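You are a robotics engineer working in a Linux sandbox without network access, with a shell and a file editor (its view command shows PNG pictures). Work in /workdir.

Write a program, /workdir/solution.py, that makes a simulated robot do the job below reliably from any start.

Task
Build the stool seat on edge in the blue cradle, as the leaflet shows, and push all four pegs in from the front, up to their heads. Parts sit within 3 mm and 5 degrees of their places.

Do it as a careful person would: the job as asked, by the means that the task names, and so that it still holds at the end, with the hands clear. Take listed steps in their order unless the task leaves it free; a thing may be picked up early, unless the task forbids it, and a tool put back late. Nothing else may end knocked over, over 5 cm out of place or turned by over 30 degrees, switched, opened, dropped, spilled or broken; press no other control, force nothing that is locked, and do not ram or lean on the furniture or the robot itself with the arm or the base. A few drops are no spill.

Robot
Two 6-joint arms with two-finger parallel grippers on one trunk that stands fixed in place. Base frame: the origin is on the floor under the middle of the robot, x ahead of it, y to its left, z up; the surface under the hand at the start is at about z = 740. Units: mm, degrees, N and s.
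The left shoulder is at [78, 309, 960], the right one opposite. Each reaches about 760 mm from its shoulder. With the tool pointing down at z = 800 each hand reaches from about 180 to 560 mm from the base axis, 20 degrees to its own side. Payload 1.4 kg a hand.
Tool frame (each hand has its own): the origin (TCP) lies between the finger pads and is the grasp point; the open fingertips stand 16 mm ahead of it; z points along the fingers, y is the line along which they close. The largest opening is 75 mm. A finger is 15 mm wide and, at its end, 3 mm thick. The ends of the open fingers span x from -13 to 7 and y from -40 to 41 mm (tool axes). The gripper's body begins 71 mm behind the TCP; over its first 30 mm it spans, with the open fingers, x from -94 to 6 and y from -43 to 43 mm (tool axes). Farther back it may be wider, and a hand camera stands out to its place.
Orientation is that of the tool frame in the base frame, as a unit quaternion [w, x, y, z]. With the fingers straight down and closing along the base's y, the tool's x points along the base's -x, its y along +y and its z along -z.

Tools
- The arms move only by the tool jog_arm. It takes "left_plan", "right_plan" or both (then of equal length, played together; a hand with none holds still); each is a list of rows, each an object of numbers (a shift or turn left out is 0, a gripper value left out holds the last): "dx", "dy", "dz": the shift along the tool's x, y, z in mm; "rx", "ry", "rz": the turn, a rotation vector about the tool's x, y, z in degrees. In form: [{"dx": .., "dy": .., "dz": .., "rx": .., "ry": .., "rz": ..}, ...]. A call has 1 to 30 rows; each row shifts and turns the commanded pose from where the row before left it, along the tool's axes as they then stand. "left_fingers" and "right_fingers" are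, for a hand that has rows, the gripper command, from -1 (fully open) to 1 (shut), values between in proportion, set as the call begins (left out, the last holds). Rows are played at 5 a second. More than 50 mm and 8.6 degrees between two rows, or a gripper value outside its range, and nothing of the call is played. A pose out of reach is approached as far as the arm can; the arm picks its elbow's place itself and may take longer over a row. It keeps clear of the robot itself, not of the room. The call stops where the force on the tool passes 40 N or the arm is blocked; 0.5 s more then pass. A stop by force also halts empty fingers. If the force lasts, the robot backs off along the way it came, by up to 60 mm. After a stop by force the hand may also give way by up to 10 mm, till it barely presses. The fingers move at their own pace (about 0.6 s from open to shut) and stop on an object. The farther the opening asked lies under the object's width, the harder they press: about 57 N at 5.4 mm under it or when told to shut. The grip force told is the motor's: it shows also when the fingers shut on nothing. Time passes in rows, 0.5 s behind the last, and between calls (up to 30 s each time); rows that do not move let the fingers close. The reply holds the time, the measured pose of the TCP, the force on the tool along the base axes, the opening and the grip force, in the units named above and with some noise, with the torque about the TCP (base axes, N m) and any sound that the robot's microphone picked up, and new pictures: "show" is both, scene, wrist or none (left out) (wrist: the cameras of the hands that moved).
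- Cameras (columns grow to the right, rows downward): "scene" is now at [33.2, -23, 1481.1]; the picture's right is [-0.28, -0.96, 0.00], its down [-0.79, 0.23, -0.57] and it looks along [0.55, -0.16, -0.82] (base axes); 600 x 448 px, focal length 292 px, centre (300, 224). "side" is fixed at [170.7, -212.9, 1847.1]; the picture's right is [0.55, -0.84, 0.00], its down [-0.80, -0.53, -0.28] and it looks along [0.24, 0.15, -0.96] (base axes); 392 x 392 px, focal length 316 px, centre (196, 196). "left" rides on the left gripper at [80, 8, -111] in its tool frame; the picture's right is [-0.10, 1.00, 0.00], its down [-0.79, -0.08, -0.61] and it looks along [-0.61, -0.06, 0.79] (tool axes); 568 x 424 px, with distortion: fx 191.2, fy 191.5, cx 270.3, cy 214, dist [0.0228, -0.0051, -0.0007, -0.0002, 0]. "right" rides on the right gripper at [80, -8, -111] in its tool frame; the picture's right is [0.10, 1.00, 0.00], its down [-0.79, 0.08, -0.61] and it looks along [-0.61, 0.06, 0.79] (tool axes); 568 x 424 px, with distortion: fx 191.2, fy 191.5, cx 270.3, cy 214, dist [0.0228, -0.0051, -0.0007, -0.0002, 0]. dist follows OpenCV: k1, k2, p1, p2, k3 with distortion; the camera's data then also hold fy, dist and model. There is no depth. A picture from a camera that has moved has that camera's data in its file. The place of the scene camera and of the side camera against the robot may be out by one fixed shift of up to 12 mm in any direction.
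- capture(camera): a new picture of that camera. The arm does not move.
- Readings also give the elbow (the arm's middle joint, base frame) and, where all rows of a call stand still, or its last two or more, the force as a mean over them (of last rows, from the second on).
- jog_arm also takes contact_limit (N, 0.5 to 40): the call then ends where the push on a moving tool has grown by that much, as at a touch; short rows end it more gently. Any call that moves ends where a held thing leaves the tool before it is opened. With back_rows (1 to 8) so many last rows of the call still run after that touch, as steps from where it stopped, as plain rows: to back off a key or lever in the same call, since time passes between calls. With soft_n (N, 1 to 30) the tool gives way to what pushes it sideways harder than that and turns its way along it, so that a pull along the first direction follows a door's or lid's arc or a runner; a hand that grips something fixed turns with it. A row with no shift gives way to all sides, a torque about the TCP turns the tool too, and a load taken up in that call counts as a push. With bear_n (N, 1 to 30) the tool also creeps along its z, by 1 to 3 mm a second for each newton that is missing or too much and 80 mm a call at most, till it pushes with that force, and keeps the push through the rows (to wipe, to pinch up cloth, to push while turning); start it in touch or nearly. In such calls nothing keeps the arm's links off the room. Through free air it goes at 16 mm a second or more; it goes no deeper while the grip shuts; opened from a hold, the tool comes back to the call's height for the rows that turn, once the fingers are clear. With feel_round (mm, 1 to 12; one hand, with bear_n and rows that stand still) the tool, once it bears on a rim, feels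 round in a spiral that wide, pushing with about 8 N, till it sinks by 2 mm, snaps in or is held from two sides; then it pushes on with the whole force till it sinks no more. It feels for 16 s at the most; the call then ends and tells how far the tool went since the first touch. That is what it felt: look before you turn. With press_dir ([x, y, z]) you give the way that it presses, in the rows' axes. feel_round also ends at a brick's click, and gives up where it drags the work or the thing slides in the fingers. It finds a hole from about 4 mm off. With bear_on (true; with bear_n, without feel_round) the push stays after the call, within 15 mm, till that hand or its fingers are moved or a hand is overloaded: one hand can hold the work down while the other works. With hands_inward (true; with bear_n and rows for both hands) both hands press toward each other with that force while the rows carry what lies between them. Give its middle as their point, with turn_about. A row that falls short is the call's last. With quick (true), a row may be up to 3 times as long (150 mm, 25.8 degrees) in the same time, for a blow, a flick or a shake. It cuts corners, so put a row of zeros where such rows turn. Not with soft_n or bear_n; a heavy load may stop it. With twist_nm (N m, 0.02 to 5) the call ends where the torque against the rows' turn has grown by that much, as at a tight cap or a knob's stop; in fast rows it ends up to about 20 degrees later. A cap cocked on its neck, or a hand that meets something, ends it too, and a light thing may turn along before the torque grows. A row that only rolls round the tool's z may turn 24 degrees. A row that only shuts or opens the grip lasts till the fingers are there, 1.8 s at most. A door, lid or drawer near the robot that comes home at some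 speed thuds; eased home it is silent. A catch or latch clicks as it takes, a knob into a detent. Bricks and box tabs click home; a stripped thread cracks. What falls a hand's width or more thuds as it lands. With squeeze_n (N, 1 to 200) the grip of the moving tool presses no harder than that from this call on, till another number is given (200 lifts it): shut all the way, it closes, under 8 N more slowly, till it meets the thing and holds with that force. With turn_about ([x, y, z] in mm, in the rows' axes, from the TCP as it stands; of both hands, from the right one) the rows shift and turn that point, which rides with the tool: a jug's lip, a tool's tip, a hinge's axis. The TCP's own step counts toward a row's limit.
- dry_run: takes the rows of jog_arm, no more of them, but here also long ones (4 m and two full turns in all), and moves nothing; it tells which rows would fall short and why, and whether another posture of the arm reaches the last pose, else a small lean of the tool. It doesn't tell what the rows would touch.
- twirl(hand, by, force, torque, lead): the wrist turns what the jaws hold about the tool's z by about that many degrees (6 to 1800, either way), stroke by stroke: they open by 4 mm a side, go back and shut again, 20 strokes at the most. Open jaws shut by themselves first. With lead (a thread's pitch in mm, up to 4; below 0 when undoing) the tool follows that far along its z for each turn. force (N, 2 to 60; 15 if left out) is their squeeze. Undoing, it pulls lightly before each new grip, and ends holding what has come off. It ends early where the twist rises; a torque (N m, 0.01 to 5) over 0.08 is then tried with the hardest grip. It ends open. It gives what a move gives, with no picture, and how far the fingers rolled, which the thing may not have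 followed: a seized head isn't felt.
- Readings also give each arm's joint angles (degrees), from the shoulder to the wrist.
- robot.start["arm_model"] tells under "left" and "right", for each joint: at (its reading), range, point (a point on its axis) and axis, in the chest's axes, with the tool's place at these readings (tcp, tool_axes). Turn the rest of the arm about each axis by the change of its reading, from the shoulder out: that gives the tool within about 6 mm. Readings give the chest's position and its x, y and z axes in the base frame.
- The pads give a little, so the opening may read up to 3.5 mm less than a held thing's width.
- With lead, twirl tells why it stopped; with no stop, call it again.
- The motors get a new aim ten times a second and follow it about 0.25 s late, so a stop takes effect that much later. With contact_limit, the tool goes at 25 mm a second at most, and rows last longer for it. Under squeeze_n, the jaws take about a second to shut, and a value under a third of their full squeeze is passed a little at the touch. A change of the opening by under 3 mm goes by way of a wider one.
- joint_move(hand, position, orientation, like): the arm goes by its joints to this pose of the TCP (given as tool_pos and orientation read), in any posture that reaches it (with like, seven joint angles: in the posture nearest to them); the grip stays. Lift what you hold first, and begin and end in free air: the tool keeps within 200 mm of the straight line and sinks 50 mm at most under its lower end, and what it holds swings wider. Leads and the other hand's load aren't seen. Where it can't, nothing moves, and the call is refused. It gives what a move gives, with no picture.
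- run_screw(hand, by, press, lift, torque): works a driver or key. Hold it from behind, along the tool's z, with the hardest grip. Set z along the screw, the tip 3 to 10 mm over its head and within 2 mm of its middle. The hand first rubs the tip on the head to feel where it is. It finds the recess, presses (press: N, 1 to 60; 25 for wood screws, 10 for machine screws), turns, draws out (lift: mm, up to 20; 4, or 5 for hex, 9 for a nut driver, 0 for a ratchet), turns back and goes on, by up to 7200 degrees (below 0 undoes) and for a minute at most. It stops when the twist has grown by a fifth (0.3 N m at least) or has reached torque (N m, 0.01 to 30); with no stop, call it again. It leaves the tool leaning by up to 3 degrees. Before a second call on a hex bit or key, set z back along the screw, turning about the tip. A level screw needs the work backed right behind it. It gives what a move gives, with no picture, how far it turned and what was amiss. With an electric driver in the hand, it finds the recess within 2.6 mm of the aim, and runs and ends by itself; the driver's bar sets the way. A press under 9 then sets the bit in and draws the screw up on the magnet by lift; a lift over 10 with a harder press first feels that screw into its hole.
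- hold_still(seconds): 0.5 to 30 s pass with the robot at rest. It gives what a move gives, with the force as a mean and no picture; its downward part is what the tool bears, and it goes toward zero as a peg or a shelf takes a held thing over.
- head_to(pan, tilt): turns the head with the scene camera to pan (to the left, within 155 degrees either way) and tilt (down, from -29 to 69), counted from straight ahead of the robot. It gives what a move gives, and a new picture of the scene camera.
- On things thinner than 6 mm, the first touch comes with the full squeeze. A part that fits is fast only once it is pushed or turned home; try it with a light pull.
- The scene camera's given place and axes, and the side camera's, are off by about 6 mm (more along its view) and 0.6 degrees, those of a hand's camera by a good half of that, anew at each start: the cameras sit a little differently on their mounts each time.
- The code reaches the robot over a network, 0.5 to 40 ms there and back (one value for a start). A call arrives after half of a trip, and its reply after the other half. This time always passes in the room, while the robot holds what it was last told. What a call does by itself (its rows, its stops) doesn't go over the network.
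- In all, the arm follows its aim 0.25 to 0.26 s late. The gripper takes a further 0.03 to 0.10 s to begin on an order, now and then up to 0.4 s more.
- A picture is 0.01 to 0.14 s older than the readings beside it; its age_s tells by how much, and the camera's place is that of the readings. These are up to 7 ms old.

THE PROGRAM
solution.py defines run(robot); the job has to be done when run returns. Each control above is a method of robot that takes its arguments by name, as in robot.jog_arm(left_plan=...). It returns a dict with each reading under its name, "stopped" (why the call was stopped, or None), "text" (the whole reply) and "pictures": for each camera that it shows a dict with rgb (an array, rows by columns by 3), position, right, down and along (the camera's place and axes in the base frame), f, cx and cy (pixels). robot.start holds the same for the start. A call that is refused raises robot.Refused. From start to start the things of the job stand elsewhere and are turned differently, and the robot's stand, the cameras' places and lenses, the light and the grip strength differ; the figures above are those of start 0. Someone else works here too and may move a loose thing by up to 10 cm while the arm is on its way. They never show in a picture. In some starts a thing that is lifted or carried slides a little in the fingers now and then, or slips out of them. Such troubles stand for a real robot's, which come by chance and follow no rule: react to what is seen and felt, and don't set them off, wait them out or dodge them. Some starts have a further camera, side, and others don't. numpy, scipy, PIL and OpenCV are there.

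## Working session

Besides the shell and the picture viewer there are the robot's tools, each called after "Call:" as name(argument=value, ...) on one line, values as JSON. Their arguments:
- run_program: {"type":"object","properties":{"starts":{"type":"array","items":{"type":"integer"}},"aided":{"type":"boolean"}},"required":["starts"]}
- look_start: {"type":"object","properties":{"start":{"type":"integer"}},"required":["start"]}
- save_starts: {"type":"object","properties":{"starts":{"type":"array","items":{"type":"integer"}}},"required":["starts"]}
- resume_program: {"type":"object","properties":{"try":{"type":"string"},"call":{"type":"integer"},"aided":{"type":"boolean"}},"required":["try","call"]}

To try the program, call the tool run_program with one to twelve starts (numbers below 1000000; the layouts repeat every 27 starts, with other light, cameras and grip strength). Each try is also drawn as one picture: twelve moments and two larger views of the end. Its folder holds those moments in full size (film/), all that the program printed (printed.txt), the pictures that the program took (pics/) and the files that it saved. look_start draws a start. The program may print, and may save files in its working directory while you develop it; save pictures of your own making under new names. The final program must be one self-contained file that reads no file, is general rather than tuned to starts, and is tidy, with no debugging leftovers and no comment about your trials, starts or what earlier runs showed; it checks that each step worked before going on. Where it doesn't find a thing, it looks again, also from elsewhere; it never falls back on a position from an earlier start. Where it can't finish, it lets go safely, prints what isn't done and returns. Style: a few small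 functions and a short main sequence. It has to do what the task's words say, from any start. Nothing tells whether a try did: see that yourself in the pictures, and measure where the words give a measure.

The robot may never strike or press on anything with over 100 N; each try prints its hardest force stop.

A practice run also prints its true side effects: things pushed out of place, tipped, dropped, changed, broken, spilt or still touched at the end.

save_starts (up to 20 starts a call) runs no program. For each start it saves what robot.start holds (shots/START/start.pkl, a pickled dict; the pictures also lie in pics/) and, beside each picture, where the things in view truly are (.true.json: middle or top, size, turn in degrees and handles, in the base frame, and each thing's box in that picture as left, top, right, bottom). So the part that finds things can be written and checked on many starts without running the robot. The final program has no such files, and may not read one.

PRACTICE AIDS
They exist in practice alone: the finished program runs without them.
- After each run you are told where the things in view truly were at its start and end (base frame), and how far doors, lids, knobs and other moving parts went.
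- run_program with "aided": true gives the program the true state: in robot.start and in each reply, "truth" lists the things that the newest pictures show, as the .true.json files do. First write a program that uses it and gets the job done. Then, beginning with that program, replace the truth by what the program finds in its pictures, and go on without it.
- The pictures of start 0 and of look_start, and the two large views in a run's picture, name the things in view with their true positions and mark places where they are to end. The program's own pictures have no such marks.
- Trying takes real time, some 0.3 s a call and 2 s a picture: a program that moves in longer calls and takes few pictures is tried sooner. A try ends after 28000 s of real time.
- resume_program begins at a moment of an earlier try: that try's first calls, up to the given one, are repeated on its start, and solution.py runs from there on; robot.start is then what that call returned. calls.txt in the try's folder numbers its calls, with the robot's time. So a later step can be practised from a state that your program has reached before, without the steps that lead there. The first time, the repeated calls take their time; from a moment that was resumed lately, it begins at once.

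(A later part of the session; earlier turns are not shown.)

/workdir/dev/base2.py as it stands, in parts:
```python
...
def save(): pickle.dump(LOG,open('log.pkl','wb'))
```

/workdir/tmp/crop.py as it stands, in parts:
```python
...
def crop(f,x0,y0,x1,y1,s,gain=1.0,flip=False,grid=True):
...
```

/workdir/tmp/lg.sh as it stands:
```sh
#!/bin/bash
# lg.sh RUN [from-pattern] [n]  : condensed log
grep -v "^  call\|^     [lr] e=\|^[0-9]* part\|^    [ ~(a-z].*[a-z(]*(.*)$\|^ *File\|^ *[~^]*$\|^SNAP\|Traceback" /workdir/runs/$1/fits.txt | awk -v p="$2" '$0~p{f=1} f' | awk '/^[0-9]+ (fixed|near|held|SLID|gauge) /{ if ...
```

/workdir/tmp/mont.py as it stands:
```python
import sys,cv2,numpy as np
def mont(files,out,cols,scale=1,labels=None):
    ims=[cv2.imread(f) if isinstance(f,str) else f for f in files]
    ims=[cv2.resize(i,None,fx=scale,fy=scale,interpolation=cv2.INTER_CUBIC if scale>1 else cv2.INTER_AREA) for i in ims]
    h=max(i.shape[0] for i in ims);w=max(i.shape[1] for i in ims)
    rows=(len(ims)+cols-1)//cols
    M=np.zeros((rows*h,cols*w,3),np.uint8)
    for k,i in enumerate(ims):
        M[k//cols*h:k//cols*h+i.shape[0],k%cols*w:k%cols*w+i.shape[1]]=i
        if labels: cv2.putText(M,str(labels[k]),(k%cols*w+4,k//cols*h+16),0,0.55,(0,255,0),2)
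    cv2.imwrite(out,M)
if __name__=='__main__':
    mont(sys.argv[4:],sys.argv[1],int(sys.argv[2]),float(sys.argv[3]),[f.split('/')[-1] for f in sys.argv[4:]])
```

```bash
cd /workdir; tmp/lg.sh 024_start9 "## middle" 34 250; echo; tmp/lg.sh 024_start15 "## middle" 40 250
```

```text
 |## middle slat None |pick 0.9 left [470.3 297.88 862.77] [ -4. 0. -23. 0. 112. 0.]25 f0.67/284 |sight True 0.71 [473.32 296.79 862.62] [1.52 0.26 0.23 0.11 0.38 1.09]
26 f0.65/242 |sight True 0.7 [471.69 296.96 861.98] [1.07 0.18 0.29 0.1 0.36 0.98]
27 f0.64/213 |sight True 0.28 [471.65 296.45 862.26] [0.83 0.15 0.33 0.09 0.3 0.84] |miss [ 0.7 1.1 0.8 -0.3 0.3 0.4]
28 f0.61/249 S0.75/193 |picked [16.9 0. 3.2 -1.2 -1.5 -1.1]
29 f0.69/155 n0.89/125 S0.84/240 | l [-3.8 4.3 48.7 1. -0.1 0.3] [49. 6.2] sway [ 0.9 0. 0.1 -0. 0.6 -0.1]
30 f0.67/282 n0.84/223 h0.83/240 | l [-0.6 0.8 38.7 0.4 -0.1 -0.7] [38.8 1.5] sway [ 0.6 0.1 0.1 -0. 0.5 -0.1]
31 f0.71/388 n0.82/310 h0.79/240 | l [-1.4 2.6 30.4 0.5 0.6 0.4] [30.6 3.6] sway [ 0.2 -0. -0. 0. 0.2 -0. ]
32 f0.71/365 n0.82/291 h0.80/240 | l [ 0. -1.3 32.2 -0.1 -0.1 0.3] [32.2 1.4] sway [ 0.2 -0.1 0. 0. 0.2 0. ]
33 f0.71/363 n0.83/291 h0.78/233 | l [ 1.5 -0. 30.4 -0.1 0.1 0.3] [30.4 1.5] sway [-0. 0.1 0.1 0. 0.1 0. ]
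34 f0.72/367 n0.84/292 h0.81/235 | l [-0.4 -0.4 30.5 0.2 0.1 0.4] [30.5 0.7] sway [ 0.2 -0.3 -0.1 0. 0.1 0. ]
35 f0.71/344 n0.84/269 h0.81/241 | l [ 1.3 -1.6 30.6 -0.1 -0.7 0.2] [30.7 2.8] sway [ 0.4 -0.1 0. 0. 0.3 -0. ] | push 30.7 1 [0.1, -0.9, 3.8] slat[ -5 -10 173]2 rail[-6 -8 49]0
36 f0.69/334 n0.82/263 h0.82/215 | l [ 4. -0.8 30.5 -0.9 -1.3 -0.2] [30.8 6.6] sway [ 0.5 -0. 0. 0. 0.3 -0.1] | push 30.8 2 [-2.3, 0.2, 2.9] slat[ -2 -9 173]3 rail[-6 -8 49]0
37 f0.69/356 n0.82/283 h0.82/240 | l [ 3.5 -1. 30.4 -0.8 -1. 0.2] [30.7 5.4] sway [ 0.2 0.2 0.1 0. 0.3 -0. ] | push 30.7 3 [-4.3, 6.7, 1.1] slat[ -3 -9 173]3 rail[-6 -8 49]0
38 f0.70/365 n0.82/294 h0.82/240 | l [ 2.3 -0.8 30.3 -0.8 -1.5 0.8] [30.6 5.5] sway [ 0.1 0.3 0.2 -0. 0.3 -0.1] | push 30.6 4 [5.1, -4.3, 3.3] slat[ -4 -9 173]3 rail[-6 -8 49]0 |<run_path>.Setback: the part did not go in |## middle slat None
39 f0.71/156 n0.90/124 h0.84/240 | l [-3.1 0.2 48.1 0.7 0.1 -0.2] [48.2 3.4] sway [ 0.5 0.1 0.1 -0. 0.4 -0.1]
40 f0.72/180 n0.89/144 h0.84/240 | l [ 1.8 0.2 42.3 -0.5 -0.1 -0.2] [42.4 2. ] sway [ 0.3 0.1 0.1 -0. 0.3 -0.1]
41 f0.70/367 n0.82/290 h0.80/240 | l [-1.4 0.1 31.9 0.2 0.3 -0.1] [31.9 2. ] sway [ 0.2 -0.2 -0. 0. 0.1 0. ]
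42 f0.70/367 n0.82/294 h0.79/240 | l [-0.6 0.1 30.1 0.1 -0.1 0.1] [30.1 0.4] sway [-0.2 0.2 0.3 0. 0.2 0.1]
43 f0.73/361 n0.85/289 h0.80/241 | l [ 0.7 -1.8 30. -0.3 -0.6 0.3] [30. 2.3] sway [-0.1 0.2 0.3 0. 0.2 0.1] | push 30.0 1 [-0.6, 1.7, 3.9] slat[ -6 -9 173]2 rail[-6 -8 49]0
44 f0.69/349 n0.82/276 h0.83/240 | l [ 3. -1.5 30.3 -0.7 -1.3 -0.4] [30.5 5.6] sway [ 0.2 0.1 0.1 0. 0.3 -0. ] | push 30.5 2 [1.2, -3.3, 3.4] slat[ -3 -9 173]3 rail[-6 -8 49]0
45 f0.69/353 n0.83/281 h0.80/241 | l [ 5. -1.3 30.4 -1. -0.4 0.4] [30.7 5.9] sway [0.2 0. 0.1 0. 0.3 0. ] | push 30.7 3 [-8.8, 8.0, 0.9] slat[ -2 -9 173]2 rail[-6 -8 49]0
46 f0.71/353 n0.82/279 h0.82/240 | l [ 1.7 -3.1 30.4 -1.1 -1.5 -0.6] [30.7 5.2] sway [ 0.1 0.2 0.1 0. 0.2 -0. ] | push 30.7 4 [1.3, -1.1, -0.6] slat[ -5 -11 173]3 rail[-6 -8 49]0 |<run_path>.Setback: the part did not go in |## middle slat None
47 f0.74/34 n0.95/18 h0.84/240 | l [ 1.8 -0.1 56. -0.2 -0.2 -0. ] [56.1 2.2] sway [-0.1 0.2 -0.4 0.1 0. -0. ]
48 f0.68/309 n0.84/240 h0.80/240 | l [ 1.2 1.6 35.2 0.1 -0.4 0.2] [35.2 2. ] sway [ 0.2 0.1 0.1 0. 0.3 -0. ]
49 f0.71/390 n0.81/314 h0.80/240 | l [-1.4 2.6 29.9 -0.1 0.3 0.3] [29.9 2.4] sway [ 0.1 -0.1 -0. 0. 0. -0. ]
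50 f0.70/323 n0.86/252 h0.81/241 | l [ 1. -1.3 34.5 -0. -0. 0.4] [34.5 1.3] sway [-0. 0.2 0.2 -0. 0.2 -0. ]
51 f0.72/362 n0.85/287 h0.79/241 | l [ 0.8 -0.7 30.8 -0.1 0. 0.2] [30.8 0.8] sway [-0.1 0.1 0.2 0. 0.2 0.1]
52 f0.72/352 n0.86/281 h0.80/241 | l [ 2.1 -0.6 29.8 -0.2 -0.4 0. ] [29.9 2.8] sway [-0. 0.1 0.2 0. 0.2 0. ] | push 29.9 1 [0.1, -2.4, 4.0] slat[ -5 -8 173]2 rail[-6 -8 49]0
53 f0.72/342 n0.83/270 h0.82/238 | l [ 3.6 -1. 30.4 -1.1 -1.1 0.4] [30.7 5.8] sway [ 0.2 0. 0.1 0. 0.2 -0. ] | push 30.7 2 [-0.2, 0.8, 3.4] slat[ -3 -9 173]3 rail[-5 -8 49]0
54 f0.70/333 n0.82/262 h0.82/242 | l [ 4. -1.3 30.3 -0.9 -1.1 0.2] [30.5 6.2] sway [0.1 0.1 0.1 0. 0.2 0. ] | push 30.5 3 [-4.4, 4.2, 2.8] slat[ -2 -9 173]3 rail[-5 -8 49]0
55 f0.70/323 n0.82/253 h0.82/235 | l [ 4.3 -1. 30.2 -0.8 -1.3 -0.2] [30.5 6.8] sway [ 0.2 0.1 0.1 0. 0.3 -0. ] | push 30.5 4 [-1.2, -0.6, 1.9] slat[ -2 -9 173]3 rail[-6 -8 49]0 |<run_path>.Setback: the part did not go in |## middle slat None
56 f0.71/134 n0.91/106 h0.83/242 | l [-3.3 0.9 48.2 0.4 0.1 -0.2] [48.3 3.6] sway [ 0.2 0.1 0.1 -0. 0.2 -0. ]
57 f0.71/257 n0.87/203 h0.83/239 | l [-1.1 -0.5 39.4 0.2 0. -0.2] [39.5 1.2] sway [ 0.3 0.1 0. -0. 0.2 -0.1]
58 f0.71/266 n0.87/210 h0.84/237 | l [ 1.7 -0.3 36.7 -0. -0.5 -0.3] [36.8 2.7] sway [ 0.3 0. 0. 0. 0.2 -0.1]


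 |## middle slat None |pick 1.0 left [440.58 405.35 859.95] [ -4. 0. -23. 0. 112. 0.]25 f0.62/314 |sight True 0.72 [438.54 407.11 862.76] [1.51 0.19 0.22 0.09 0.34 0.88]
26 f0.64/261 |sight True 0.75 [437.76 407.81 862.36] [1.05 0.11 0.28 0.09 0.36 0.82]
27 f0.54/214 |sight True 0.52 [438.56 407.85 863.17] [0.83 0.1 0.33 0.08 0.32 0.79] |miss [ 0.9 -0.2 -0.1 0.4 -0.5 -0.2]
28 f0.57/252 h0.71/181 |picked [-1.1 0.4 0.2 -0. 0.7 0. ]
29 f0.71/465 n0.83/401 h0.76/187 | l [-2.2 3.3 48.3 0.2 0.6 0.6] [48.3 3.7] sway [0.3 0. 0. 0. 0.3 0. ]
30 f0.73/421 n0.77/437 h0.76/191 | l [-0.4 -0.6 35.7 0.1 -0.5 0.2] [35.8 0.6] sway [ 0.4 0. -0. -0. 0.3 0. ]
31 f0.72/447 n0.80/431 h0.73/197 | l [-2.2 -1.1 30.2 0.1 -0.1 -0.1] [30.2 2. ] sway [ 0.7 0. -0. -0. 0.5 0. ] | push 30.2 0 [-0.7, -1.9, 3.3] slat[-12 1 173]1 rail[-10 3 49]0
32 f0.71/459 n0.78/437 h0.73/176 | l [-1.4 0.2 26.9 -0. -0.1 0.3] [26.9 1.3] sway [ 0.7 -0.3 -0. 0. 0.5 0.1] | push 26.9 0 [-2.1, -1.1, 5.2] slat[-11 2 170]1 rail[-10 3 49]0
33 f0.71/473 n0.78/451 h0.70/186 | l [-1.7 -0.2 26.8 0.2 -0.5 0.2] [26.9 0.7] sway [ 0.8 -0.3 -0.1 0.1 0.5 0.2] | push 26.9 1 [-4.7, 0.2, 6.8] slat[-11 2 170]1 rail[-9 3 49]0
34 f0.64/637 n0.81/497 h0.73/161 | l [-0.3 1.2 15.3 -0.7 0.8 0.8] [15.5 2.1] sway [ 1.2 0.1 -0.1 -0. 0.8 -0.1] | push 15.5 0 [-6.2, 2.3, -0.3] slat[ -8 5 159]1 rail[-10 3 49]1
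35 f0.69/637 n0.80/497 h0.74/155 | l [ 0.5 1.2 15.1 -0.7 1.3 0.5] [15.3 2.1] sway [ 0.4 0.1 -0. -0. 0.2 -0.1] | push 15.3 1 [-5.0, 0.2, 7.0] slat[ -9 5 158]1 rail[-10 3 49]0
36 f0.69/654 n0.78/511 h0.71/129 | l [-0.3 -0.2 12.1 0.1 0.4 0.6] [12.1 1.2] sway [-0.1 0.9 0.1 -0. 0.1 -0.1] | push 12.1 0 [-4.6, 0.8, 5.9] slat[-10 3 155]0 rail[-9 4 49]0
37 f0.69/645 n0.81/508 h0.71/130 | l [-0.9 -0.1 12.2 -0.1 0.5 0.3] [12.2 1.8] sway [ 0.2 0. 0. -0. 0.1 -0. ] | push 12.2 1 [-4.1, -1.0, 7.2] slat[-10 3 155]0 rail[-9 4 49]0
38 f0.70/642 n0.77/494 h0.72/122 | l [ 0. 0.4 10.5 -0.1 0.4 0.1] [10.6 0.7] sway [-0.2 1. 0.1 -0. 0.2 -0.1] | push 10.6 0 [-3.7, -2.4, 6.1] slat[ -9 4 154]0 rail[-9 4 49]0
39 f0.69/608 n0.80/464 h0.69/122 | l [-0.3 0.2 10.4 -0.1 -0.3 -0. ] [10.5 0.4] sway [ 0.1 -0. -0. 0. 0.1 -0. ] | push 10.5 1 [-5.7, -0.1, 8.1] slat[ -8 4 154]1 rail[-9 4 49]0
40 f0.68/619 n0.76/448 h0.74/120 | l [ 0.1 -0.2 7.9 0. -0.5 0. ] [7.9 1. ] sway [ 0.2 0.9 0.1 -0. 0.4 0. ] | push 7.9 0 [-8.4, 3.5, 4.8] slat[ -7 4 151]1 rail[-9 4 49]1
41 f0.68/611 n0.78/409 h0.73/118 | l [ 0.1 -0.2 7.5 -0. -0.5 0. ] [7.5 1.1] sway [ 0.1 0.9 0.1 -0. 0.4 -0. ] | push 7.5 1 [-8.2, 3.0, 7.5] slat[ -7 4 151]1 rail[-9 4 49]1
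42 f0.65/611 n0.80/295 g0.73/175 | gauge left 0.73 175 -0.2 [-0.7 -0.2 -0.2 0.3 -0.2 -0.2] slat[ -9 4 144]0 rail[-10 3 49]0 |## right slat None |pick 0.8 left [518.53 401.65 860.72] [ -8. 0. -23. 0. 112. 0.]
43 f0.58/402 |sight True 0.73 [520.57 402.98 861.92] [1.56 0.19 0.23 0.09 0.37 0.99]
44 f0.61/149 |sight True 0.67 [522.09 401.52 860.83] [1.05 0.1 0.27 0.08 0.28 0.76]
45 f0.63/76 |sight True 0.6 [522.74 401.5 860.09] [0.83 0.09 0.32 0.08 0.28 0.72] |miss [-4. 0.6 -1. -0.1 -1.1 -0.3]
46 f0.65/74 |sight True 0.61 [522.94 401.57 859.98] [0.81 0.09 0.31 0.08 0.27 0.69] |miss [-4.9 1.5 0.7 -0.1 -1.2 0.2]
47 f0.63/76 |sight True 0.6 [523.07 402.17 860.2 ] [0.81 0.09 0.3 0.08 0.28 0.69] |miss [-3.1 0.1 0.4 -0.4 -0.5 0.3]
48 f0.59/82 h0.75/188 |picked [ 3.4 -0.4 -0.9 0.9 0.5 0.1]
49 f0.66/441 n0.89/154 h0.74/193 | l [-0.4 4.7 51.6 1. 1.5 1. ] [51.9 6.6] sway [-0.3 -0. 0.1 -0. -0.1 -0.1]
50 f0.68/551 n0.72/324 h0.73/198 | l [-0.8 2.3 32.2 0.5 0.7 -0.3] [32.3 3.3] sway [ 0.1 -0.1 -0. 0. 0.1 0.1]
51 f0.67/538 n0.71/307 h0.74/195 | l [-0.4 -0.4 31.2 0.4 0.7 0.3] [31.3 1.8] sway [-0.1 -0.1 0. 0. -0.1 0.1]
52 f0.67/550 n0.73/317 h0.75/190 | l [-1.6 0.3 32.6 0.2 0. 0.5] [32.6 1.8] sway [-0. -0.1 -0. 0. -0.1 0.1]
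53 f0.67/537 n0.74/306 h0.78/189 | l [ 0.5 1.3 30.9 0. 0.2 0.6] [30.9 1.4] sway [-0.1 -0.1 -0. 0. -0. -0. ]
54 f0.68/550 n0.77/314 h0.77/190 | l [ 1.9 -0.3 29.9 -0. -1. 0.2] [29.9 3.8] sway [-0.1 -0.1 -0. 0. -0.1 0.1] | push 29.9 1 [-0.9, -0.5, 3.9] slat[ -9 -70 173]3 rail[-10 3 49]0
55 f0.66/547 n0.75/313 h0.77/190 | l [ 2. 0.3 29.9 -0.6 -1.4 0.4] [30.1 4.8] sway [-0.1 -0.1 -0. 0. -0.1 0.1] | push 30.1 2 [-0.2, 0.0, 4.7] slat[ -9 -69 173]4 rail[-9 4 49]0
56 f0.65/548 n0.75/311 h0.78/193 | l [ 3.4 -0.2 29.9 -0.5 -0.8 0.6] [30. 5.1] sway [-0.2 -0.1 -0. 0. -0.1 0.1] | push 30.0 3 [-4.0, 2.8, 2.1] slat[ -8 -68 173]3 rail[-9 4 49]0
57 f0.66/543 n0.74/308 h0.77/183 | l [ 3.2 0.3 29.9 -0.9 -1.1 0.8] [30.2 5.5] sway [-0.2 -0.1 -0. 0. -0.1 0.1] | push 30.2 4 [0.5, -1.5, 3.2] slat[ -8 -68 173]4 rail[-9 4 49]0 |<run_path>.Setback: the part did not go in |## right slat None
58 f0.65/382 n0.89/102 h0.76/190 | l [ 0.4 1.2 53.6 -0.3 -0.4 -0.2] [53.7 1.2] sway [-0. -0. -0. 0. -0.1 0. ]
59 f0.68/536 n0.76/304 h0.77/191 | l [ 0.9 0.7 35.3 0.2 0.8 0.2] [35.4 1. ] sway [-0.6 -0. 0.1 -0. -0.4 0. ]
60 f0.68/536 n0.75/304 h0.77/183 | l [ 0.4 0.9 29.9 -0.1 -0.7 -0.1] [29.9 1.7] sway [-0.1 -0.1 -0. 0. -0.1 0. ] | push 29.9 0 [0.6, -1.5, 3.0] slat[-10 -68 173]3 rail[-9 4 49]0
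61 f0.69/536 n0.75/304 h0.77/190 | l [ 0.6 0.9 29.8 -0.2 -0.8 0.2] [29.9 2.2] sway [-0.1 -0.1 -0. 0. -0.2 0.1] | push 29.9 1 [-4.5, 5.7, 2.6] slat[-10 -68 173]3 rail[-9 4 49]0
62 f0.66/548 n0.76/311 h0.77/190 | l [ 1.7 -0.5 29.9 -0.2 -1.1 0.2] [29.9 3.8] sway [-0.1 -0.1 -0. 0. -0.1 0. ] | push 29.9 2 [-5.0, 4.8, 3.4] slat[ -9 -70 173]3 rail[-9 3 49]0
63 f0.68/546 n0.76/306 h0.77/190 | l [ 2. -1.1 29.9 -0.3 -1.2 0.2] [30. 4.4] sway [-0.1 -0.1 -0. 0. -0.1 0.1] | push 30.0 3 [-3.1, 4.7, 2.8] slat[ -9 -70 173]3 rail[-9 3 49]0
64 f0.68/547 n0.76/304 h0.78/190 | l [ 2.8 -1.9 29.8 -0.2 -1.1 0. ] [29.9 4.8] sway [-0.2 -0.1 -0. 0. -0.1 0. ] | push 29.9 4 [-1.1, 1.6, 2.6] slat[ -8 -70 173]3 rail[-9 3 49]0 |<run_path>.Setback: the part did not go in |## right slat None
```

```bash
cd /workdir && tmp/lg.sh 024_start4 "## top" 30 250; echo; tmp/lg.sh 024_start1 "## top" 400 250 | grep -A22 "^[0-9]* .*pick " | head -32;  tmp/lg.sh 024_start6 "## top" 400 250 | grep -A18 "^[0-9]* .*pick " | head -20
```

```text
 |## top rail None |pick 4.0 right [ 492.33 -330.31 766.97] [ -0. -55. 5. -116.4 116.4 20.53]98 f0.65/343 |sight True 0.8 [ 491.9 -330.63 763.72] [0.99 0.26 1.11 0.79 0.25 0.07]
99 f0.57/221 |sight True 0.79 [ 492.65 -330.21 764.12] [0.88 0.21 0.72 0.63 0.2 0.06]
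100 f0.57/122 |sight True 0.61 [ 492.25 -329.45 764.81] [0.86 0.17 0.5 0.45 0.15 0.06] |miss [-1.2 -2.1 0.7 1.3 -0.3 -0.5]
101 f0.57/250 h0.82/190 |picked [-0.3 -0.1 0.5 0.5 -1.6 -0.5]
102 f0.53/554 h0.81/190
103 f0.59/416 |sight True 0.54 [ 384.41 0.37 1026.32] [0.63 1.17 0.89 0.14 0.35 0.17]
104 f0.59/472 |sight True 0.52 [ 383.47 0.09 1026.56] [0.62 0.89 0.69 0.21 0.27 0.23]
105 f0.60/499 |sight True 0.53 [ 381.76 -0.24 1027.05] [0.68 0.81 0.68 0.3 0.21 0.31] |miss [-0.5 -5.3 1.7 -0. 0.6 1.1]
106 f0.64/488 |sight True 0.46 [ 380.58 -0.48 1027.33] [0.71 0.81 0.71 0.34 0.21 0.33] |miss [-1.5 -5.9 1.1 0. 0.5 0.8]
107 f0.65/488 |sight True 0.44 [ 379.65 0.03 1027.36] [0.73 0.82 0.73 0.36 0.21 0.35] |miss [-1.6 -6.4 2. 0.2 0.6 0.6]
108 f0.65/484 h0.86/70 |taken [ 2.2 0.3 -3. 0.8 -0.4 -0.8]
109 f0.63/495 n0.66/492 h0.75/167 | r [-8. 4.1 52.1 -0.4 0.4 0.6] [52.7 9.1] sway [ 0.8 -0.1 -0.1 0. 0.4 0.2]
110 f0.65/494 n0.68/491 h0.76/187 | r [-6.5 -1.1 39.1 -0.1 -1.1 0.1] [39.2 6.3] sway [ 0.9 0. -0.2 -0. 0.5 0.2]
111 f0.67/491 n0.69/489 h0.76/196 | r [-5.2 0.5 34.6 0.1 -0.4 0.2] [34.7 5.3] sway [ 0.8 -0. -0.1 -0. 0.5 0.2]
112 f0.67/491 n0.70/489 h0.76/192 | r [-5.9 -1.2 37.6 0. -0.8 -0.4] [37.7 6.2] sway [ 0.6 -0. -0. -0. 0.4 0.2]
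113 f0.68/489 n0.70/487 h0.75/196 | r [-4. 0.4 34.8 0.1 -0.4 0.1] [35. 4.] sway [ 0.4 0. -0.2 -0.1 0.4 0.2]
114 f0.69/490 n0.71/489 h0.76/199 | r [-6. -0.9 34.7 0.1 -0.3 -0.1] [34.7 6.1] sway [ 0.5 0.1 -0.1 -0.1 0.4 0.1]
115 f0.61/487 n0.72/487 h0.76/198 | r [-4.2 0.5 34.8 0.4 -0.5 0.1] [35.3 4.3] sway [ 0.2 0.3 -0.1 -0. 0.4 0.2]
116 f0.64/487 n0.72/486 h0.76/201 | r [-4.8 -0.3 34.2 0.7 -0.8 -0.1] [35.3 4.6] sway [ 0. 0.3 -0.1 -0.1 0.3 0.2]
117 f0.69/487 n0.73/485 h0.76/207 | r [-6.5 -0.5 32.4 0.3 -0.3 0. ] [32.9 6.5] sway [ 0.1 0.2 -0.1 -0. 0.3 0.1] | push 32.9 0 [-1.4, -0.7, -0.3] slat[ 0 11 144]0 rail[ -7 11 271]1
118 f0.68/486 n0.71/486 h0.74/209 | r [-8. 0.2 29.2 0.2 0.3 0.2] [29.6 8.4] sway [ 0. 0.2 -0.1 -0.1 0.3 0.1] | push 29.6 0 [-0.2, -0.7, 0.9] slat[ 0 11 144]0 rail[ -9 12 268]0
119 f0.70/485 n0.73/484 h0.75/212 | r [-8.1 0. 29.4 -0. -0. 0.2] [29.5 8.3] sway [ 0.6 0.1 -0.1 -0.1 0.3 -0. ] | push 29.5 1 [-2.1, -0.9, 1.3] slat[ 0 11 144]0 rail[ -9 12 268]0
120 f0.64/485 n0.72/485 h0.72/180 | r [-8.1 0.2 29.3 -0.3 -0.7 0.2] [29.8 8.2] sway [ 1.3 0.2 -0. -0.1 0.5 -0.4] | push 29.8 2 [-8.0, -1.3, -1.6] slat[ 0 11 144]0 rail[ -8 12 268]1
121 f0.57/478 n0.68/480 h0.71/164 | r [-7.3 0.2 28.7 -0.1 -1. -0.1] [28.9 7.1] sway [ 2.5 0. -0. -0. 0.9 -0.4] | push 28.9 3 [-9.8, -1.0, -3.5] slat[ 1 11 144]0 rail[ -5 12 268]1
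122 f0.52/476 n0.69/475 h0.71/161 | r [-6.9 -0.1 28.7 -0.2 -1.2 -0.2] [29. 6.9] sway [ 3.6 -0. -0.1 0. 1.2 -0.4] | push 29.0 4 [-1.7, -0.7, 1.3] slat[ 1 11 144]0 rail[ -3 11 268]1 |<run_path>.Setback: the part did not go in |## top rail None
123 f0.58/440 n0.67/450 h0.74/225 | r [-6.1 4.2 45.2 1. -1. 0.9] [46.6 7.2] sway [ 4.8 -1.1 -0. -0. 1. -0.1]
124 f0.54/444 n0.68/451 h0.74/223 | r [-4.4 -2.1 43.6 0.1 -1.6 -0.5] [43.8 4.7] sway [ 4.9 -1.3 -0.4 0.1 1.2 -0.1]
125 f0.60/445 n0.70/453 h0.75/230 | r [-3.6 0. 34. 0.2 -0.3 -0.5] [34.2 4.2] sway [ 4.7 -1. -0.3 0.1 1.2 -0.2]
126 f0.60/447 n0.74/454 h0.76/232 | r [-3.9 -0.5 30.1 0.1 -0.4 -0.7] [30.2 4.8] sway [ 5.3 -1.1 -0.2 0. 1.3 0.1]
127 f0.52/460 n0.71/458 h0.77/229 | r [-2.9 -0.7 30.4 0.2 0.1 -0. ] [30.8 3. ] sway [ 4.9 -0.7 -0.2 0.1 1.2 0. ]


100 f0.60/86 |pick 1.9 right [ 497.9 -318.18 764.19] [ 0. 0. 4.2 -98.86 98.86 44.01]
101 f0.60/307 |sight True 0.38 [ 498.51 -318.91 765.07] [0.91 0.22 0.78 0.83 0.26 0.06]
102 f0.54/205 |sight True 0.34 [ 497.51 -318.97 765.46] [0.76 0.12 0.37 0.18 0.08 0.05]
103 f0.51/162 |sight True 0.11 [ 497.36 -319.23 765.87] [0.75 0.25 0.15 0.11 0.06 0.12] |miss [ 0.1 -0.5 0.4 -0. 0.1 -0.1]
104 f0.54/275 h0.70/121 |picked [-0.2 -0.1 -0.5 0.1 -0.1 -0. ]
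105 f0.70/520 n0.72/519 S0.69/236 | l [-6.1 0.2 49.4 -0.6 -1.3 1.6] [50.4 8.2] sway [ 0.7 0.1 0. -0. 0.5 0.1]
106 f0.65/521 n0.72/521 S0.75/200 | l [ 2. -0.8 28.6 0.2 2.7 -1.1] [28.8 3.1] sway [-0.2 0.2 -0. -0. 0.2 -0.1]
107 f0.70/492 n0.73/491 h0.66/182 | l [ 1.1 2.5 31.6 0.3 -1.4 -0. ] [32. 2.5] sway [ 0.4 0.1 0.2 0. 0.5 -0. ]
108 f0.61/519 n0.72/520 h0.69/171 | l [-0.8 -0.6 27.1 -0.4 1. -0.1] [27.7 1.3] sway [-0. 0.2 -0.1 0. 0.3 0.1]
109 f0.70/519 n0.72/518 h0.68/191 | l [-0.5 0.5 31.2 -0.5 1.1 0.4] [32. 1.4] sway [ 0.5 0. -0.1 0. 0.4 -0. ]
110 f0.65/489 n0.74/489 h0.68/168 | l [ 1.6 -0.1 28.3 0.1 0.1 0.2] [28.5 1.9] sway [ 0.3 -0.2 0.2 0. 0.3 -0.1]
111 f0.70/516 n0.74/516 h0.69/198 | l [ 0.3 -0.2 33.3 -0.3 0.8 0.3] [33.9 0.6] sway [ 0.3 0. -0.2 0. 0.4 0. ]
112 f0.66/482 n0.76/481 h0.71/168 | l [ 0.2 0.1 24. -0.3 -0.4 0.1] [24.5 0.4] sway [ 1.3 0.1 0.1 0.1 0.7 -0.3] | push 24.5 0 [14.8, 4.8, 4.4] slat[-13 2 144]0 rail[-13 3 263]1
113 f0.33/449 n0.70/445 h0.69/226 | l [ 0.7 0.5 15.4 0.3 1. -0.1] [15.8 0.6] sway [-0.4 1.3 0.3 -0.2 -0. -0.4] | push 15.8 0 [13.4, 3.8, 4.9] slat[-14 3 144]1 rail[-14 4 255]1
114 f0.44/394 n0.72/392 h0.69/229 | l [ 0.3 0.2 7. -0.7 -0.6 0.1] [8. 0.6] sway [ 0.4 0.7 0.1 -0. 0.4 -0.4] | push 8.0 0 [4.6, 1.5, -0.6] slat[-14 3 144]0 rail[-14 3 246]2
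115 f0.58/398 n0.72/398 h0.70/226 | l [ 0.5 -0. 8.7 0.1 -0.5 0.1] [8.8 0.7] sway [ 0.5 0.3 0.1 0.1 0.4 -0.4] | push 8.8 1 [2.3, 1.3, 0.1] slat[-14 2 144]0 rail[-14 3 248]1
116 f0.36/516 n0.55/516 g0.69/248 | gauge left 0.69 248 0.2 [ 0.4 -0.2 -0. 0.1 0.3 0.2] slat[-14 2 144]0 rail[-14 3 239]0 |## right peg of the bottom rail None |pick 1.1 left [487.77 210.76 756.19] [-20.5 0. 12. 0. 135. 0. ]
117 f0.53/881 |sight True 0.33 [486.65 208.18 756.07] [2.94 0.21 2.52 0.83 0.65 0.51]
118 f0.56/648 |sight False 0.03 [486.65 208.18 756.07] [2.94 0.21 2.52 0.83 0.65 0.51] |<run_path>.Setback: the part is not where it was

94 f0.67/555 |pick 2.6 right [ 465.56 -426.11 765.64] [ 0. 0. 4.2 -98.86 98.86 44.01]
95 f0.00/0 |sight True 0.54 [ 463.63 -428.14 765.53] [0.84 0.35 0.77 0.74 0.37 0.09]
96 f0.00/0 |sight True 0.47 [ 462.56 -427.74 763.68] [0.7 0.29 0.41 0.5 0.25 0.06]
97 f0.00/0 |sight True 0.31 [ 461.92 -427.31 762.92] [0.69 0.31 0.19 0.1 0.06 0.1 ] |miss [-1.1 -1.1 -0.4 0.2 -0.1 -0.2]
98 f0.00/0 h0.61/121 |picked [ 1.2 -0.3 0.2 -0.1 0.2 0.3]
99 f0.71/399 n0.71/393 S0.80/172 | l [-7.3 -4.5 47.9 0.3 -0.7 1. ] [48.4 8.6] sway [ 0.5 0.1 -0. 0. 0.2 -0.2]
100 f0.59/404 n0.71/394 h0.76/132 | l [-4.2 1.9 28.8 0.1 1.6 0.9] [29. 5.9] sway [ 1.1 -0.2 0.1 -0. 0.3 -0.3]
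101 f0.68/381 n0.73/372 h0.69/126 | l [ 0.5 -0.2 28.3 -0.4 0.1 -0.3] [28.9 0.9] sway [ 1.3 -0. 0.1 0. 0.4 -0.1]
102 f0.61/381 n0.73/377 h0.73/125 | l [ 1.3 -0.3 28.8 0.4 -0.8 -0.6] [29.4 2.4] sway [ 1.7 0.5 -0. -0. 0.5 0.1] | push 29.4 1 [12.1, 5.0, 6.3] slat[ -2 -11 144]0 rail[ 0 -11 268]1
103 f0.66/330 n0.73/328 h0.71/129 | l [ 0.9 -0.3 8.9 -0.9 2.4 0.2] [10.3 0.6] sway [ 0.6 -0.3 0.1 0. 0.3 -0.2] | push 10.3 0 [4.5, 2.3, 1.2] slat[ -2 -11 144]0 rail[ -1 -11 248]2
104 f0.73/326 n0.76/311 h0.78/166 | l [ 1.3 -0.7 -0.3 0. 0.4 0.4] [-0.3 1.7] sway [ 0.8 0. 0. 0. 0.3 -0.3] | push -0.3 0 [13.7, 4.5, 4.3] slat[ -1 -11 144]0 rail[ -1 -11 239]0
105 f0.58/401 n0.62/395 g0.75/175 | gauge left 0.75 175 -0.1 [ 0.7 -0.4 -0.2 0.1 -0. 0.6] slat[ -2 -11 144]0 rail[ -2 -11 239]0 |## right peg of the bottom rail None |pick 1.0 left [453.8 232.67 757.01] [-20.5 0. 12. 0. 135. 0. ]
106 f0.63/872 |sight True 0.58 [453.88 232.37 756.64] [3.39 0.31 2.49 0.87 0.69 0.61]
107 f0.61/753 |sight True 0.23 [453.5 232.7 757.06] [2.57 0.32 1.12 0.84 0.54 0.54]
108 f0.62/535 |sight True 0.06 [453.07 233.71 757.45] [2.3 0.37 0.49 0.85 0.6 0.63] |miss [ 1.1 0.4 -0.6 -0.2 0.3 -0.1]
109 f0.63/774 S0.90/28 |picked [ 1.4 0.2 -5.3 -1. 2.6 0.4] |lay 1.2374840025993215 [-124.7 -27.61 8. 0. 0. -2.65]
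110 f0.65/418 h0.72/28 |pick 1.2 right [ 545.81 -218.83 755.67] [-20.5 0. 12. 0. 135. 0. ]
111 f0.52/1047 |sight True 0.15 [ 545.17 -219.63 757.36] [3.24 0.7 2.68 0.86 0.66 0.5 ] |<run_path>.Setback: the part is not where it was |## right peg of the bottom rail None
112 f0.42/439
113 f0.50/436
```

```bash
cd /workdir/runs && python3 ../tmp/mont.py /workdir/tmp/m.png 3 0.45 024_start1/ov/117.jpg 024_start1/ov/118.jpg 024_start6/ov/107.jpg 024_start6/ov/108.jpg 024_start6/ov/109.jpg 024_start6/ov/111.jpg; grep -B3 -A6 "out of reach" 024_start4/fits.txt | cut -c1-170| head -40; grep -B12 "^11[2-5] fixed" 024_start4/fits.txt | grep " e=" 
```

```text
  call 65 jog_arm t=158.7  [] w=75.3,34.4 
     r e=[ 0.12 -0.38 -0.32 -0.17 -0.07  0.09] side=[-1 -1  1  1  1  1] run=[71.5 59.  50.6 27.5 28.7 20.9] -> [ 1.9 -0.4  2.8]
  call 66 jog_arm t=160.0  [] w=75.3,34.4 
  call 67 jog_arm t=164.8  ['left hand out of reach, approached as far as the arm can'] w=75.3,34.4 
!!  "solution.py", line 1365, in insert
    arm = fetch(bench, joint)
  File "solution.py", line 1260, in fetch
    pick(bench, *best_pick(bench, shape, fitting))
    ~~~~^^^^^^^^^^^^^^^^^^^^^^^^^^^^^^^^^^^^^^^^^^
  File "solution.py", line 1159, in pick
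--
    self.play(aims + aims[-1:])
    ~~~~~~~~~^^^^^^^^^^^^^^^^^^
  File "solution.py", line 515, in play
    raise Setback(f"the {self.name} arm stopped: {reply['stopped'] or 'out of reach'}")
<run_path>.Setback: the left arm stopped: out of reach

## middle slat None
SNAP call 67
  call 68 jog_arm t=169.8  [] w=75.3,34.4 
     l e=[-0.97 -1.95  2.29 -0.99 -1.44 -1.16] side=[ 1  1 -1  1  1 -1] run=[  5.5  13.9  68.6 108.1  32.8  10.2] -> [-5.2 -3.1 -2. ]
  call 69 head_to t=170.9  [] w=75.3,34.4 
     l e=[ 0.13 -1.57  2.15 -0.79  0.17 -0.05] side=[-1 -1  1 -1 -1 -1] run=[0.8 0.8 2.5 2.1 0.8 0.8] -> [-5.   0.4  1.6]
     l e=[ 0.24 -1.82  1.95 -0.73  0.15 -0.05] side=[-1 -1  1 -1 -1 -1] run=[0.8 0.8 2.5 2.1 0.8 0.8] -> [-5.2 -0.6  4.7]
     l e=[ 0.13 -1.73  2.43 -1.06  0.2   0.02] side=[-1 -1  1 -1 -1 -1] run=[0.8 0.8 2.5 2.1 0.8 0.8] -> [-5.   0.4  1.6]
     l e=[ 0.25 -1.75  2.35 -1.19  0.23  0.43] side=[-1 -1  1 -1 -1 -1] run=[0.8 0.8 2.5 2.1 0.8 0.8] -> [-5.1 -0.6  2.2]
     l e=[ 0.17 -1.73  2.44 -1.07  0.37  0.01] side=[-1 -1  1 -1 -1 -1] run=[0.8 0.8 2.6 2.1 0.8 0.8] -> [-4.9  0.5  1.2]
```

View /workdir/tmp/m.png

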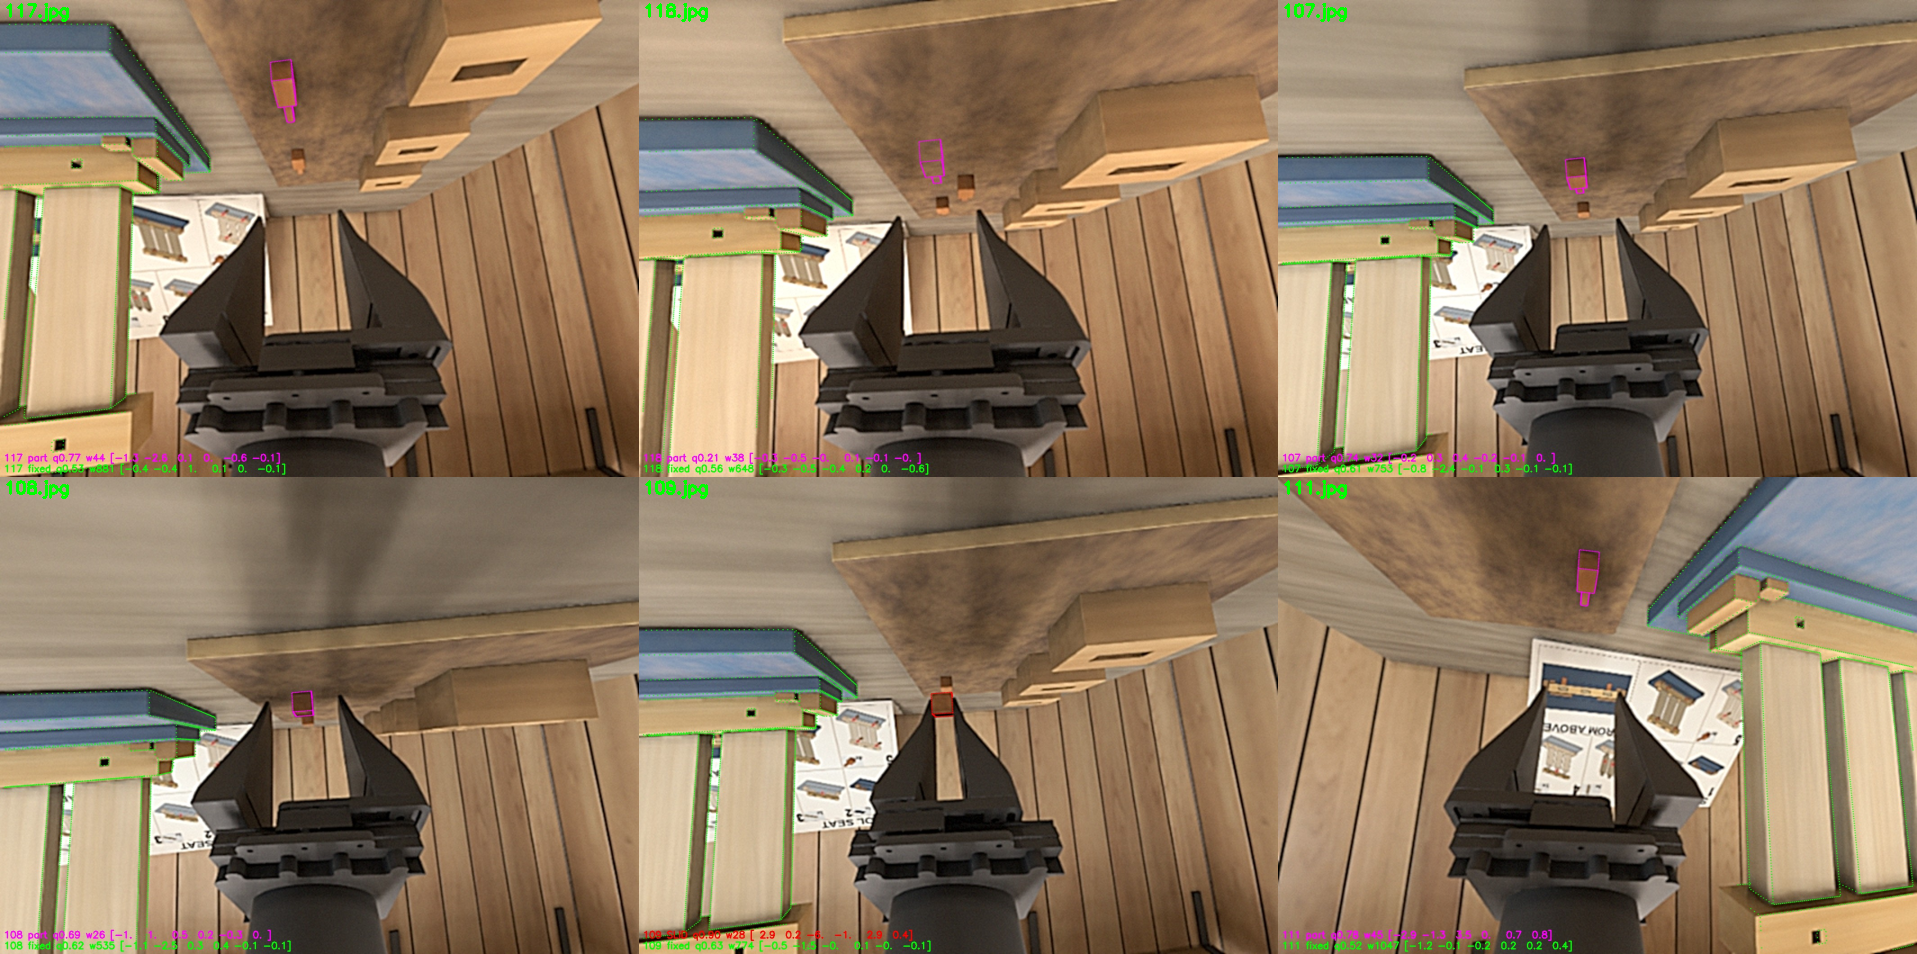

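```bash
cd /workdir
for s in 0 2 9 20 4; do echo == $s; grep -A30 "^!!" runs/024_start$s/fits.txt | grep "File\|Setback: " | sed 's/.*line [0-9]*, in //; s/<run_path>.Setback//' | tr '\n' ' ' | sed 's/: \([a-z ]*\) build/: \1\n build/g' ; echo; done; tmp/lg.sh 024_start0 "## top" 400 250 | grep -A18 "pick " | head -24; tmp/lg.sh 024_start20 "## left" 400 200 | tail -22
```

```text
== 0
build insert : the part did not go in
 build press_home : the part does not go home
 build insert travel : the right hand does not reach far enough
 build insert travel : the right hand does not reach far enough 
== 2
insert fetch pick close_on travel route : no free way for the left hand
 build insert fetch pick close_on sight : the part is not where it was
 build insert fetch best_pick : no such part is within reach
 build insert fetch pick close_on sight : the part is not where it was 
== 9
build insert : the part did not go in
 build insert : the part did not go in
 build insert : the part did not go in insert let_go fingers play : the left arm stopped: out of reach 
== 20
build press_home watch look_at travel route : no free way for the right hand insert fetch pick close_on travel route : no free way for the right hand
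 build insert fetch survey park route : no free way for the right hand
 build insert fetch survey park route : no free way for the right hand 
== 4
fetch pick close_on travel follow play : the left arm stopped: out of reach
 build insert : the part did not go in
 build insert : the part did not go in
 build insert : the part did not go in 
98 f0.75/571 |pick 3.2 right [ 487.34 -491.99 765.26] [ 0. 0. 4.2 -98.86 98.86 44.01]
99 f0.70/687 |sight True 0.64 [ 487.42 -493.18 765.93] [0.86 0.44 0.79 0.85 0.28 0.06]
100 f0.70/658 |sight True 0.61 [ 487.37 -492.85 766.49] [0.72 0.31 0.36 0.56 0.17 0.04]
101 f0.69/604 |sight True 0.47 [ 488.02 -492.56 767.01] [0.69 0.31 0.15 0.12 0.06 0.08] |miss [-1.5 -2. -0.7 0.5 -0.1 -0.4]
102 f0.71/640 h0.69/121 |picked [ 1.2 -0.4 1.1 0.3 0.3 -0.1] |<run_path>.Setback: the right hand does not reach far enough |## top rail None |<run_path>.Setback: the right hand does not reach far enough |lay 23 [-132.9 -307.36 24. -0. -0. -177.27]
103 f0.00/0 h0.68/122

66 f0.68/730 n0.71/183 h0.76/214 | l [-1.3 0.9 30.2 0.4 -0.2 0.1] [30.3 1.8] sway [-0.5 0. 0.1 0. -0.3 -0. ]
67 f0.69/737 n0.74/180 h0.77/214 | l [ 0.1 -0.4 31.5 0. -0.1 -0.5] [31.5 0.4] sway [-0.5 -0. 0.1 0. -0.3 -0. ]
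68 f0.63/733 n0.72/183 h0.78/208 | l [-0.3 -0.5 28. -0.1 -0.4 0.3] [28. 0.7] sway [-0.5 0. 0.1 0. -0.3 -0.1] | push 28.0 0 [-1.0, 2.1, 5.1] slat[ -7 74 171]2 rail[-3 3 49]0
69 f0.64/731 n0.73/184 h0.79/210 | l [-0.6 -0.5 27.5 -0.2 -0.6 0.3] [27.5 0.9] sway [-0.5 0. 0.1 0. -0.4 -0.1] | push 27.5 1 [-4.3, 0.2, 7.1] slat[ -7 74 171]2 rail[-3 3 49]0
70 f0.65/707 n0.72/207 h0.78/200 | l [ 0.7 -0.1 20.1 0. 0.6 0.2] [20.1 0.4] sway [-1.1 0.1 0.2 0. -0.7 -0.1] | push 20.1 0 [-0.6, -1.3, 4.1] slat[ -7 75 163]1 rail[-4 3 49]0
71 f0.68/718 n0.74/232 h0.76/189 | l [-0.4 0.5 16.1 -0.3 -0.1 0.6] [16.1 0.3] sway [-1. 0. 0.1 0. -0.8 -0.1] | push 16.1 0 [-0.4, -1.1, 5.0] slat[ -7 75 159]2 rail[-4 2 49]0
72 f0.67/719 n0.74/235 h0.73/180 | l [-0. -0.1 15.6 0. 0.2 0.8] [15.6 0.6] sway [-1.1 0. 0.1 0. -0.7 -0.1] | push 15.6 1 [-3.8, -0.8, 6.7] slat[ -6 75 159]1 rail[-4 2 49]0
73 f0.68/707 n0.73/219 h0.75/178 | l [ 0.9 0.3 14.7 -0.2 0.4 0.7] [14.8 0.3] sway [-1. 0. 0.1 0. -0.7 -0. ] | push 14.8 2 [-4.3, -0.7, 5.9] slat[ -5 75 158]1 rail[-4 2 49]0
74 f0.66/691 n0.72/229 h0.76/187 | l [-1. 1.8 14. -1. -0.7 0.7] [14.3 0.5] sway [ 0.1 -0. -0. 0.1 0. -0.1] | push 14.3 3 [0.0, -1.0, 4.2] slat[ -6 76 157]1 rail[-4 2 49]0
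75 f0.58/694 n0.74/257 h0.76/164 | l [ 0.7 0. 8.2 -0.1 0.5 0.6] [8.2 0.4] sway [ 0.9 0.1 -0.2 0.1 0.4 0.1] | push 8.2 0 [-6.8, 2.6, 2.4] slat[ -2 74 151]1 rail[-4 2 49]1
76 f0.58/683 n0.74/251 h0.80/175 | l [ 0.4 0.3 8.1 -0.2 0.7 1. ] [8.1 1.1] sway [ 1. 0.1 -0.2 0. 0.5 0.1] | push 8.1 1 [-3.9, -1.2, 7.3] slat[ -2 75 151]1 rail[-4 2 49]1
77 f0.63/794 n0.67/316 g0.78/187 | gauge left 0.78 187 1.9 [-0.1 0.1 1.8 0.2 1. 0.4] slat[ -5 74 144]0 rail[-4 2 49]0 |## left slat 1.8543060461450693
78 f0.60/596 | eye = eye if watch(bench, joint, eye) else arm |<run_path>.Setback: no free way for the right hand |## left slat 1.8543060461450693
79 f0.60/621
80 f0.59/599 n0.55/153 g0.73/207 | gauge right 0.73 207 1.4 [ 0.2 -0.1 1.3 0.2 0.9 0.2] slat[ -5 74 144]0 rail[-4 2 49]0 |## top rail None
82 f0.34/610
83 f0.38/352
84 f0.38/598
85 f0.33/370
86 f0.25/322
87 f0.00/0 |pick 4.1 right [ 385. -272.25 764.27] [ 0. 0. 4.2 -98.86 98.86 44.01] |!! press_home if joint in bench.built else insert)(bench, joint) |<run_path>.Setback: no free way for the right hand 
```

```bash
cd /workdir && python3 - <<'E'
from PIL import Image
ims=[Image.open(f'/workdir/runs/024_start{s}/film.png').crop((0,0,1280,600)) for s in (2,4,20)]
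o=Image.new('RGB',(1280,1800))
for i,m in enumerate(ims): o.paste(m,(0,600*i))
o.save('/workdir/tmp/m.png')
E
```

```text
(no output)
```

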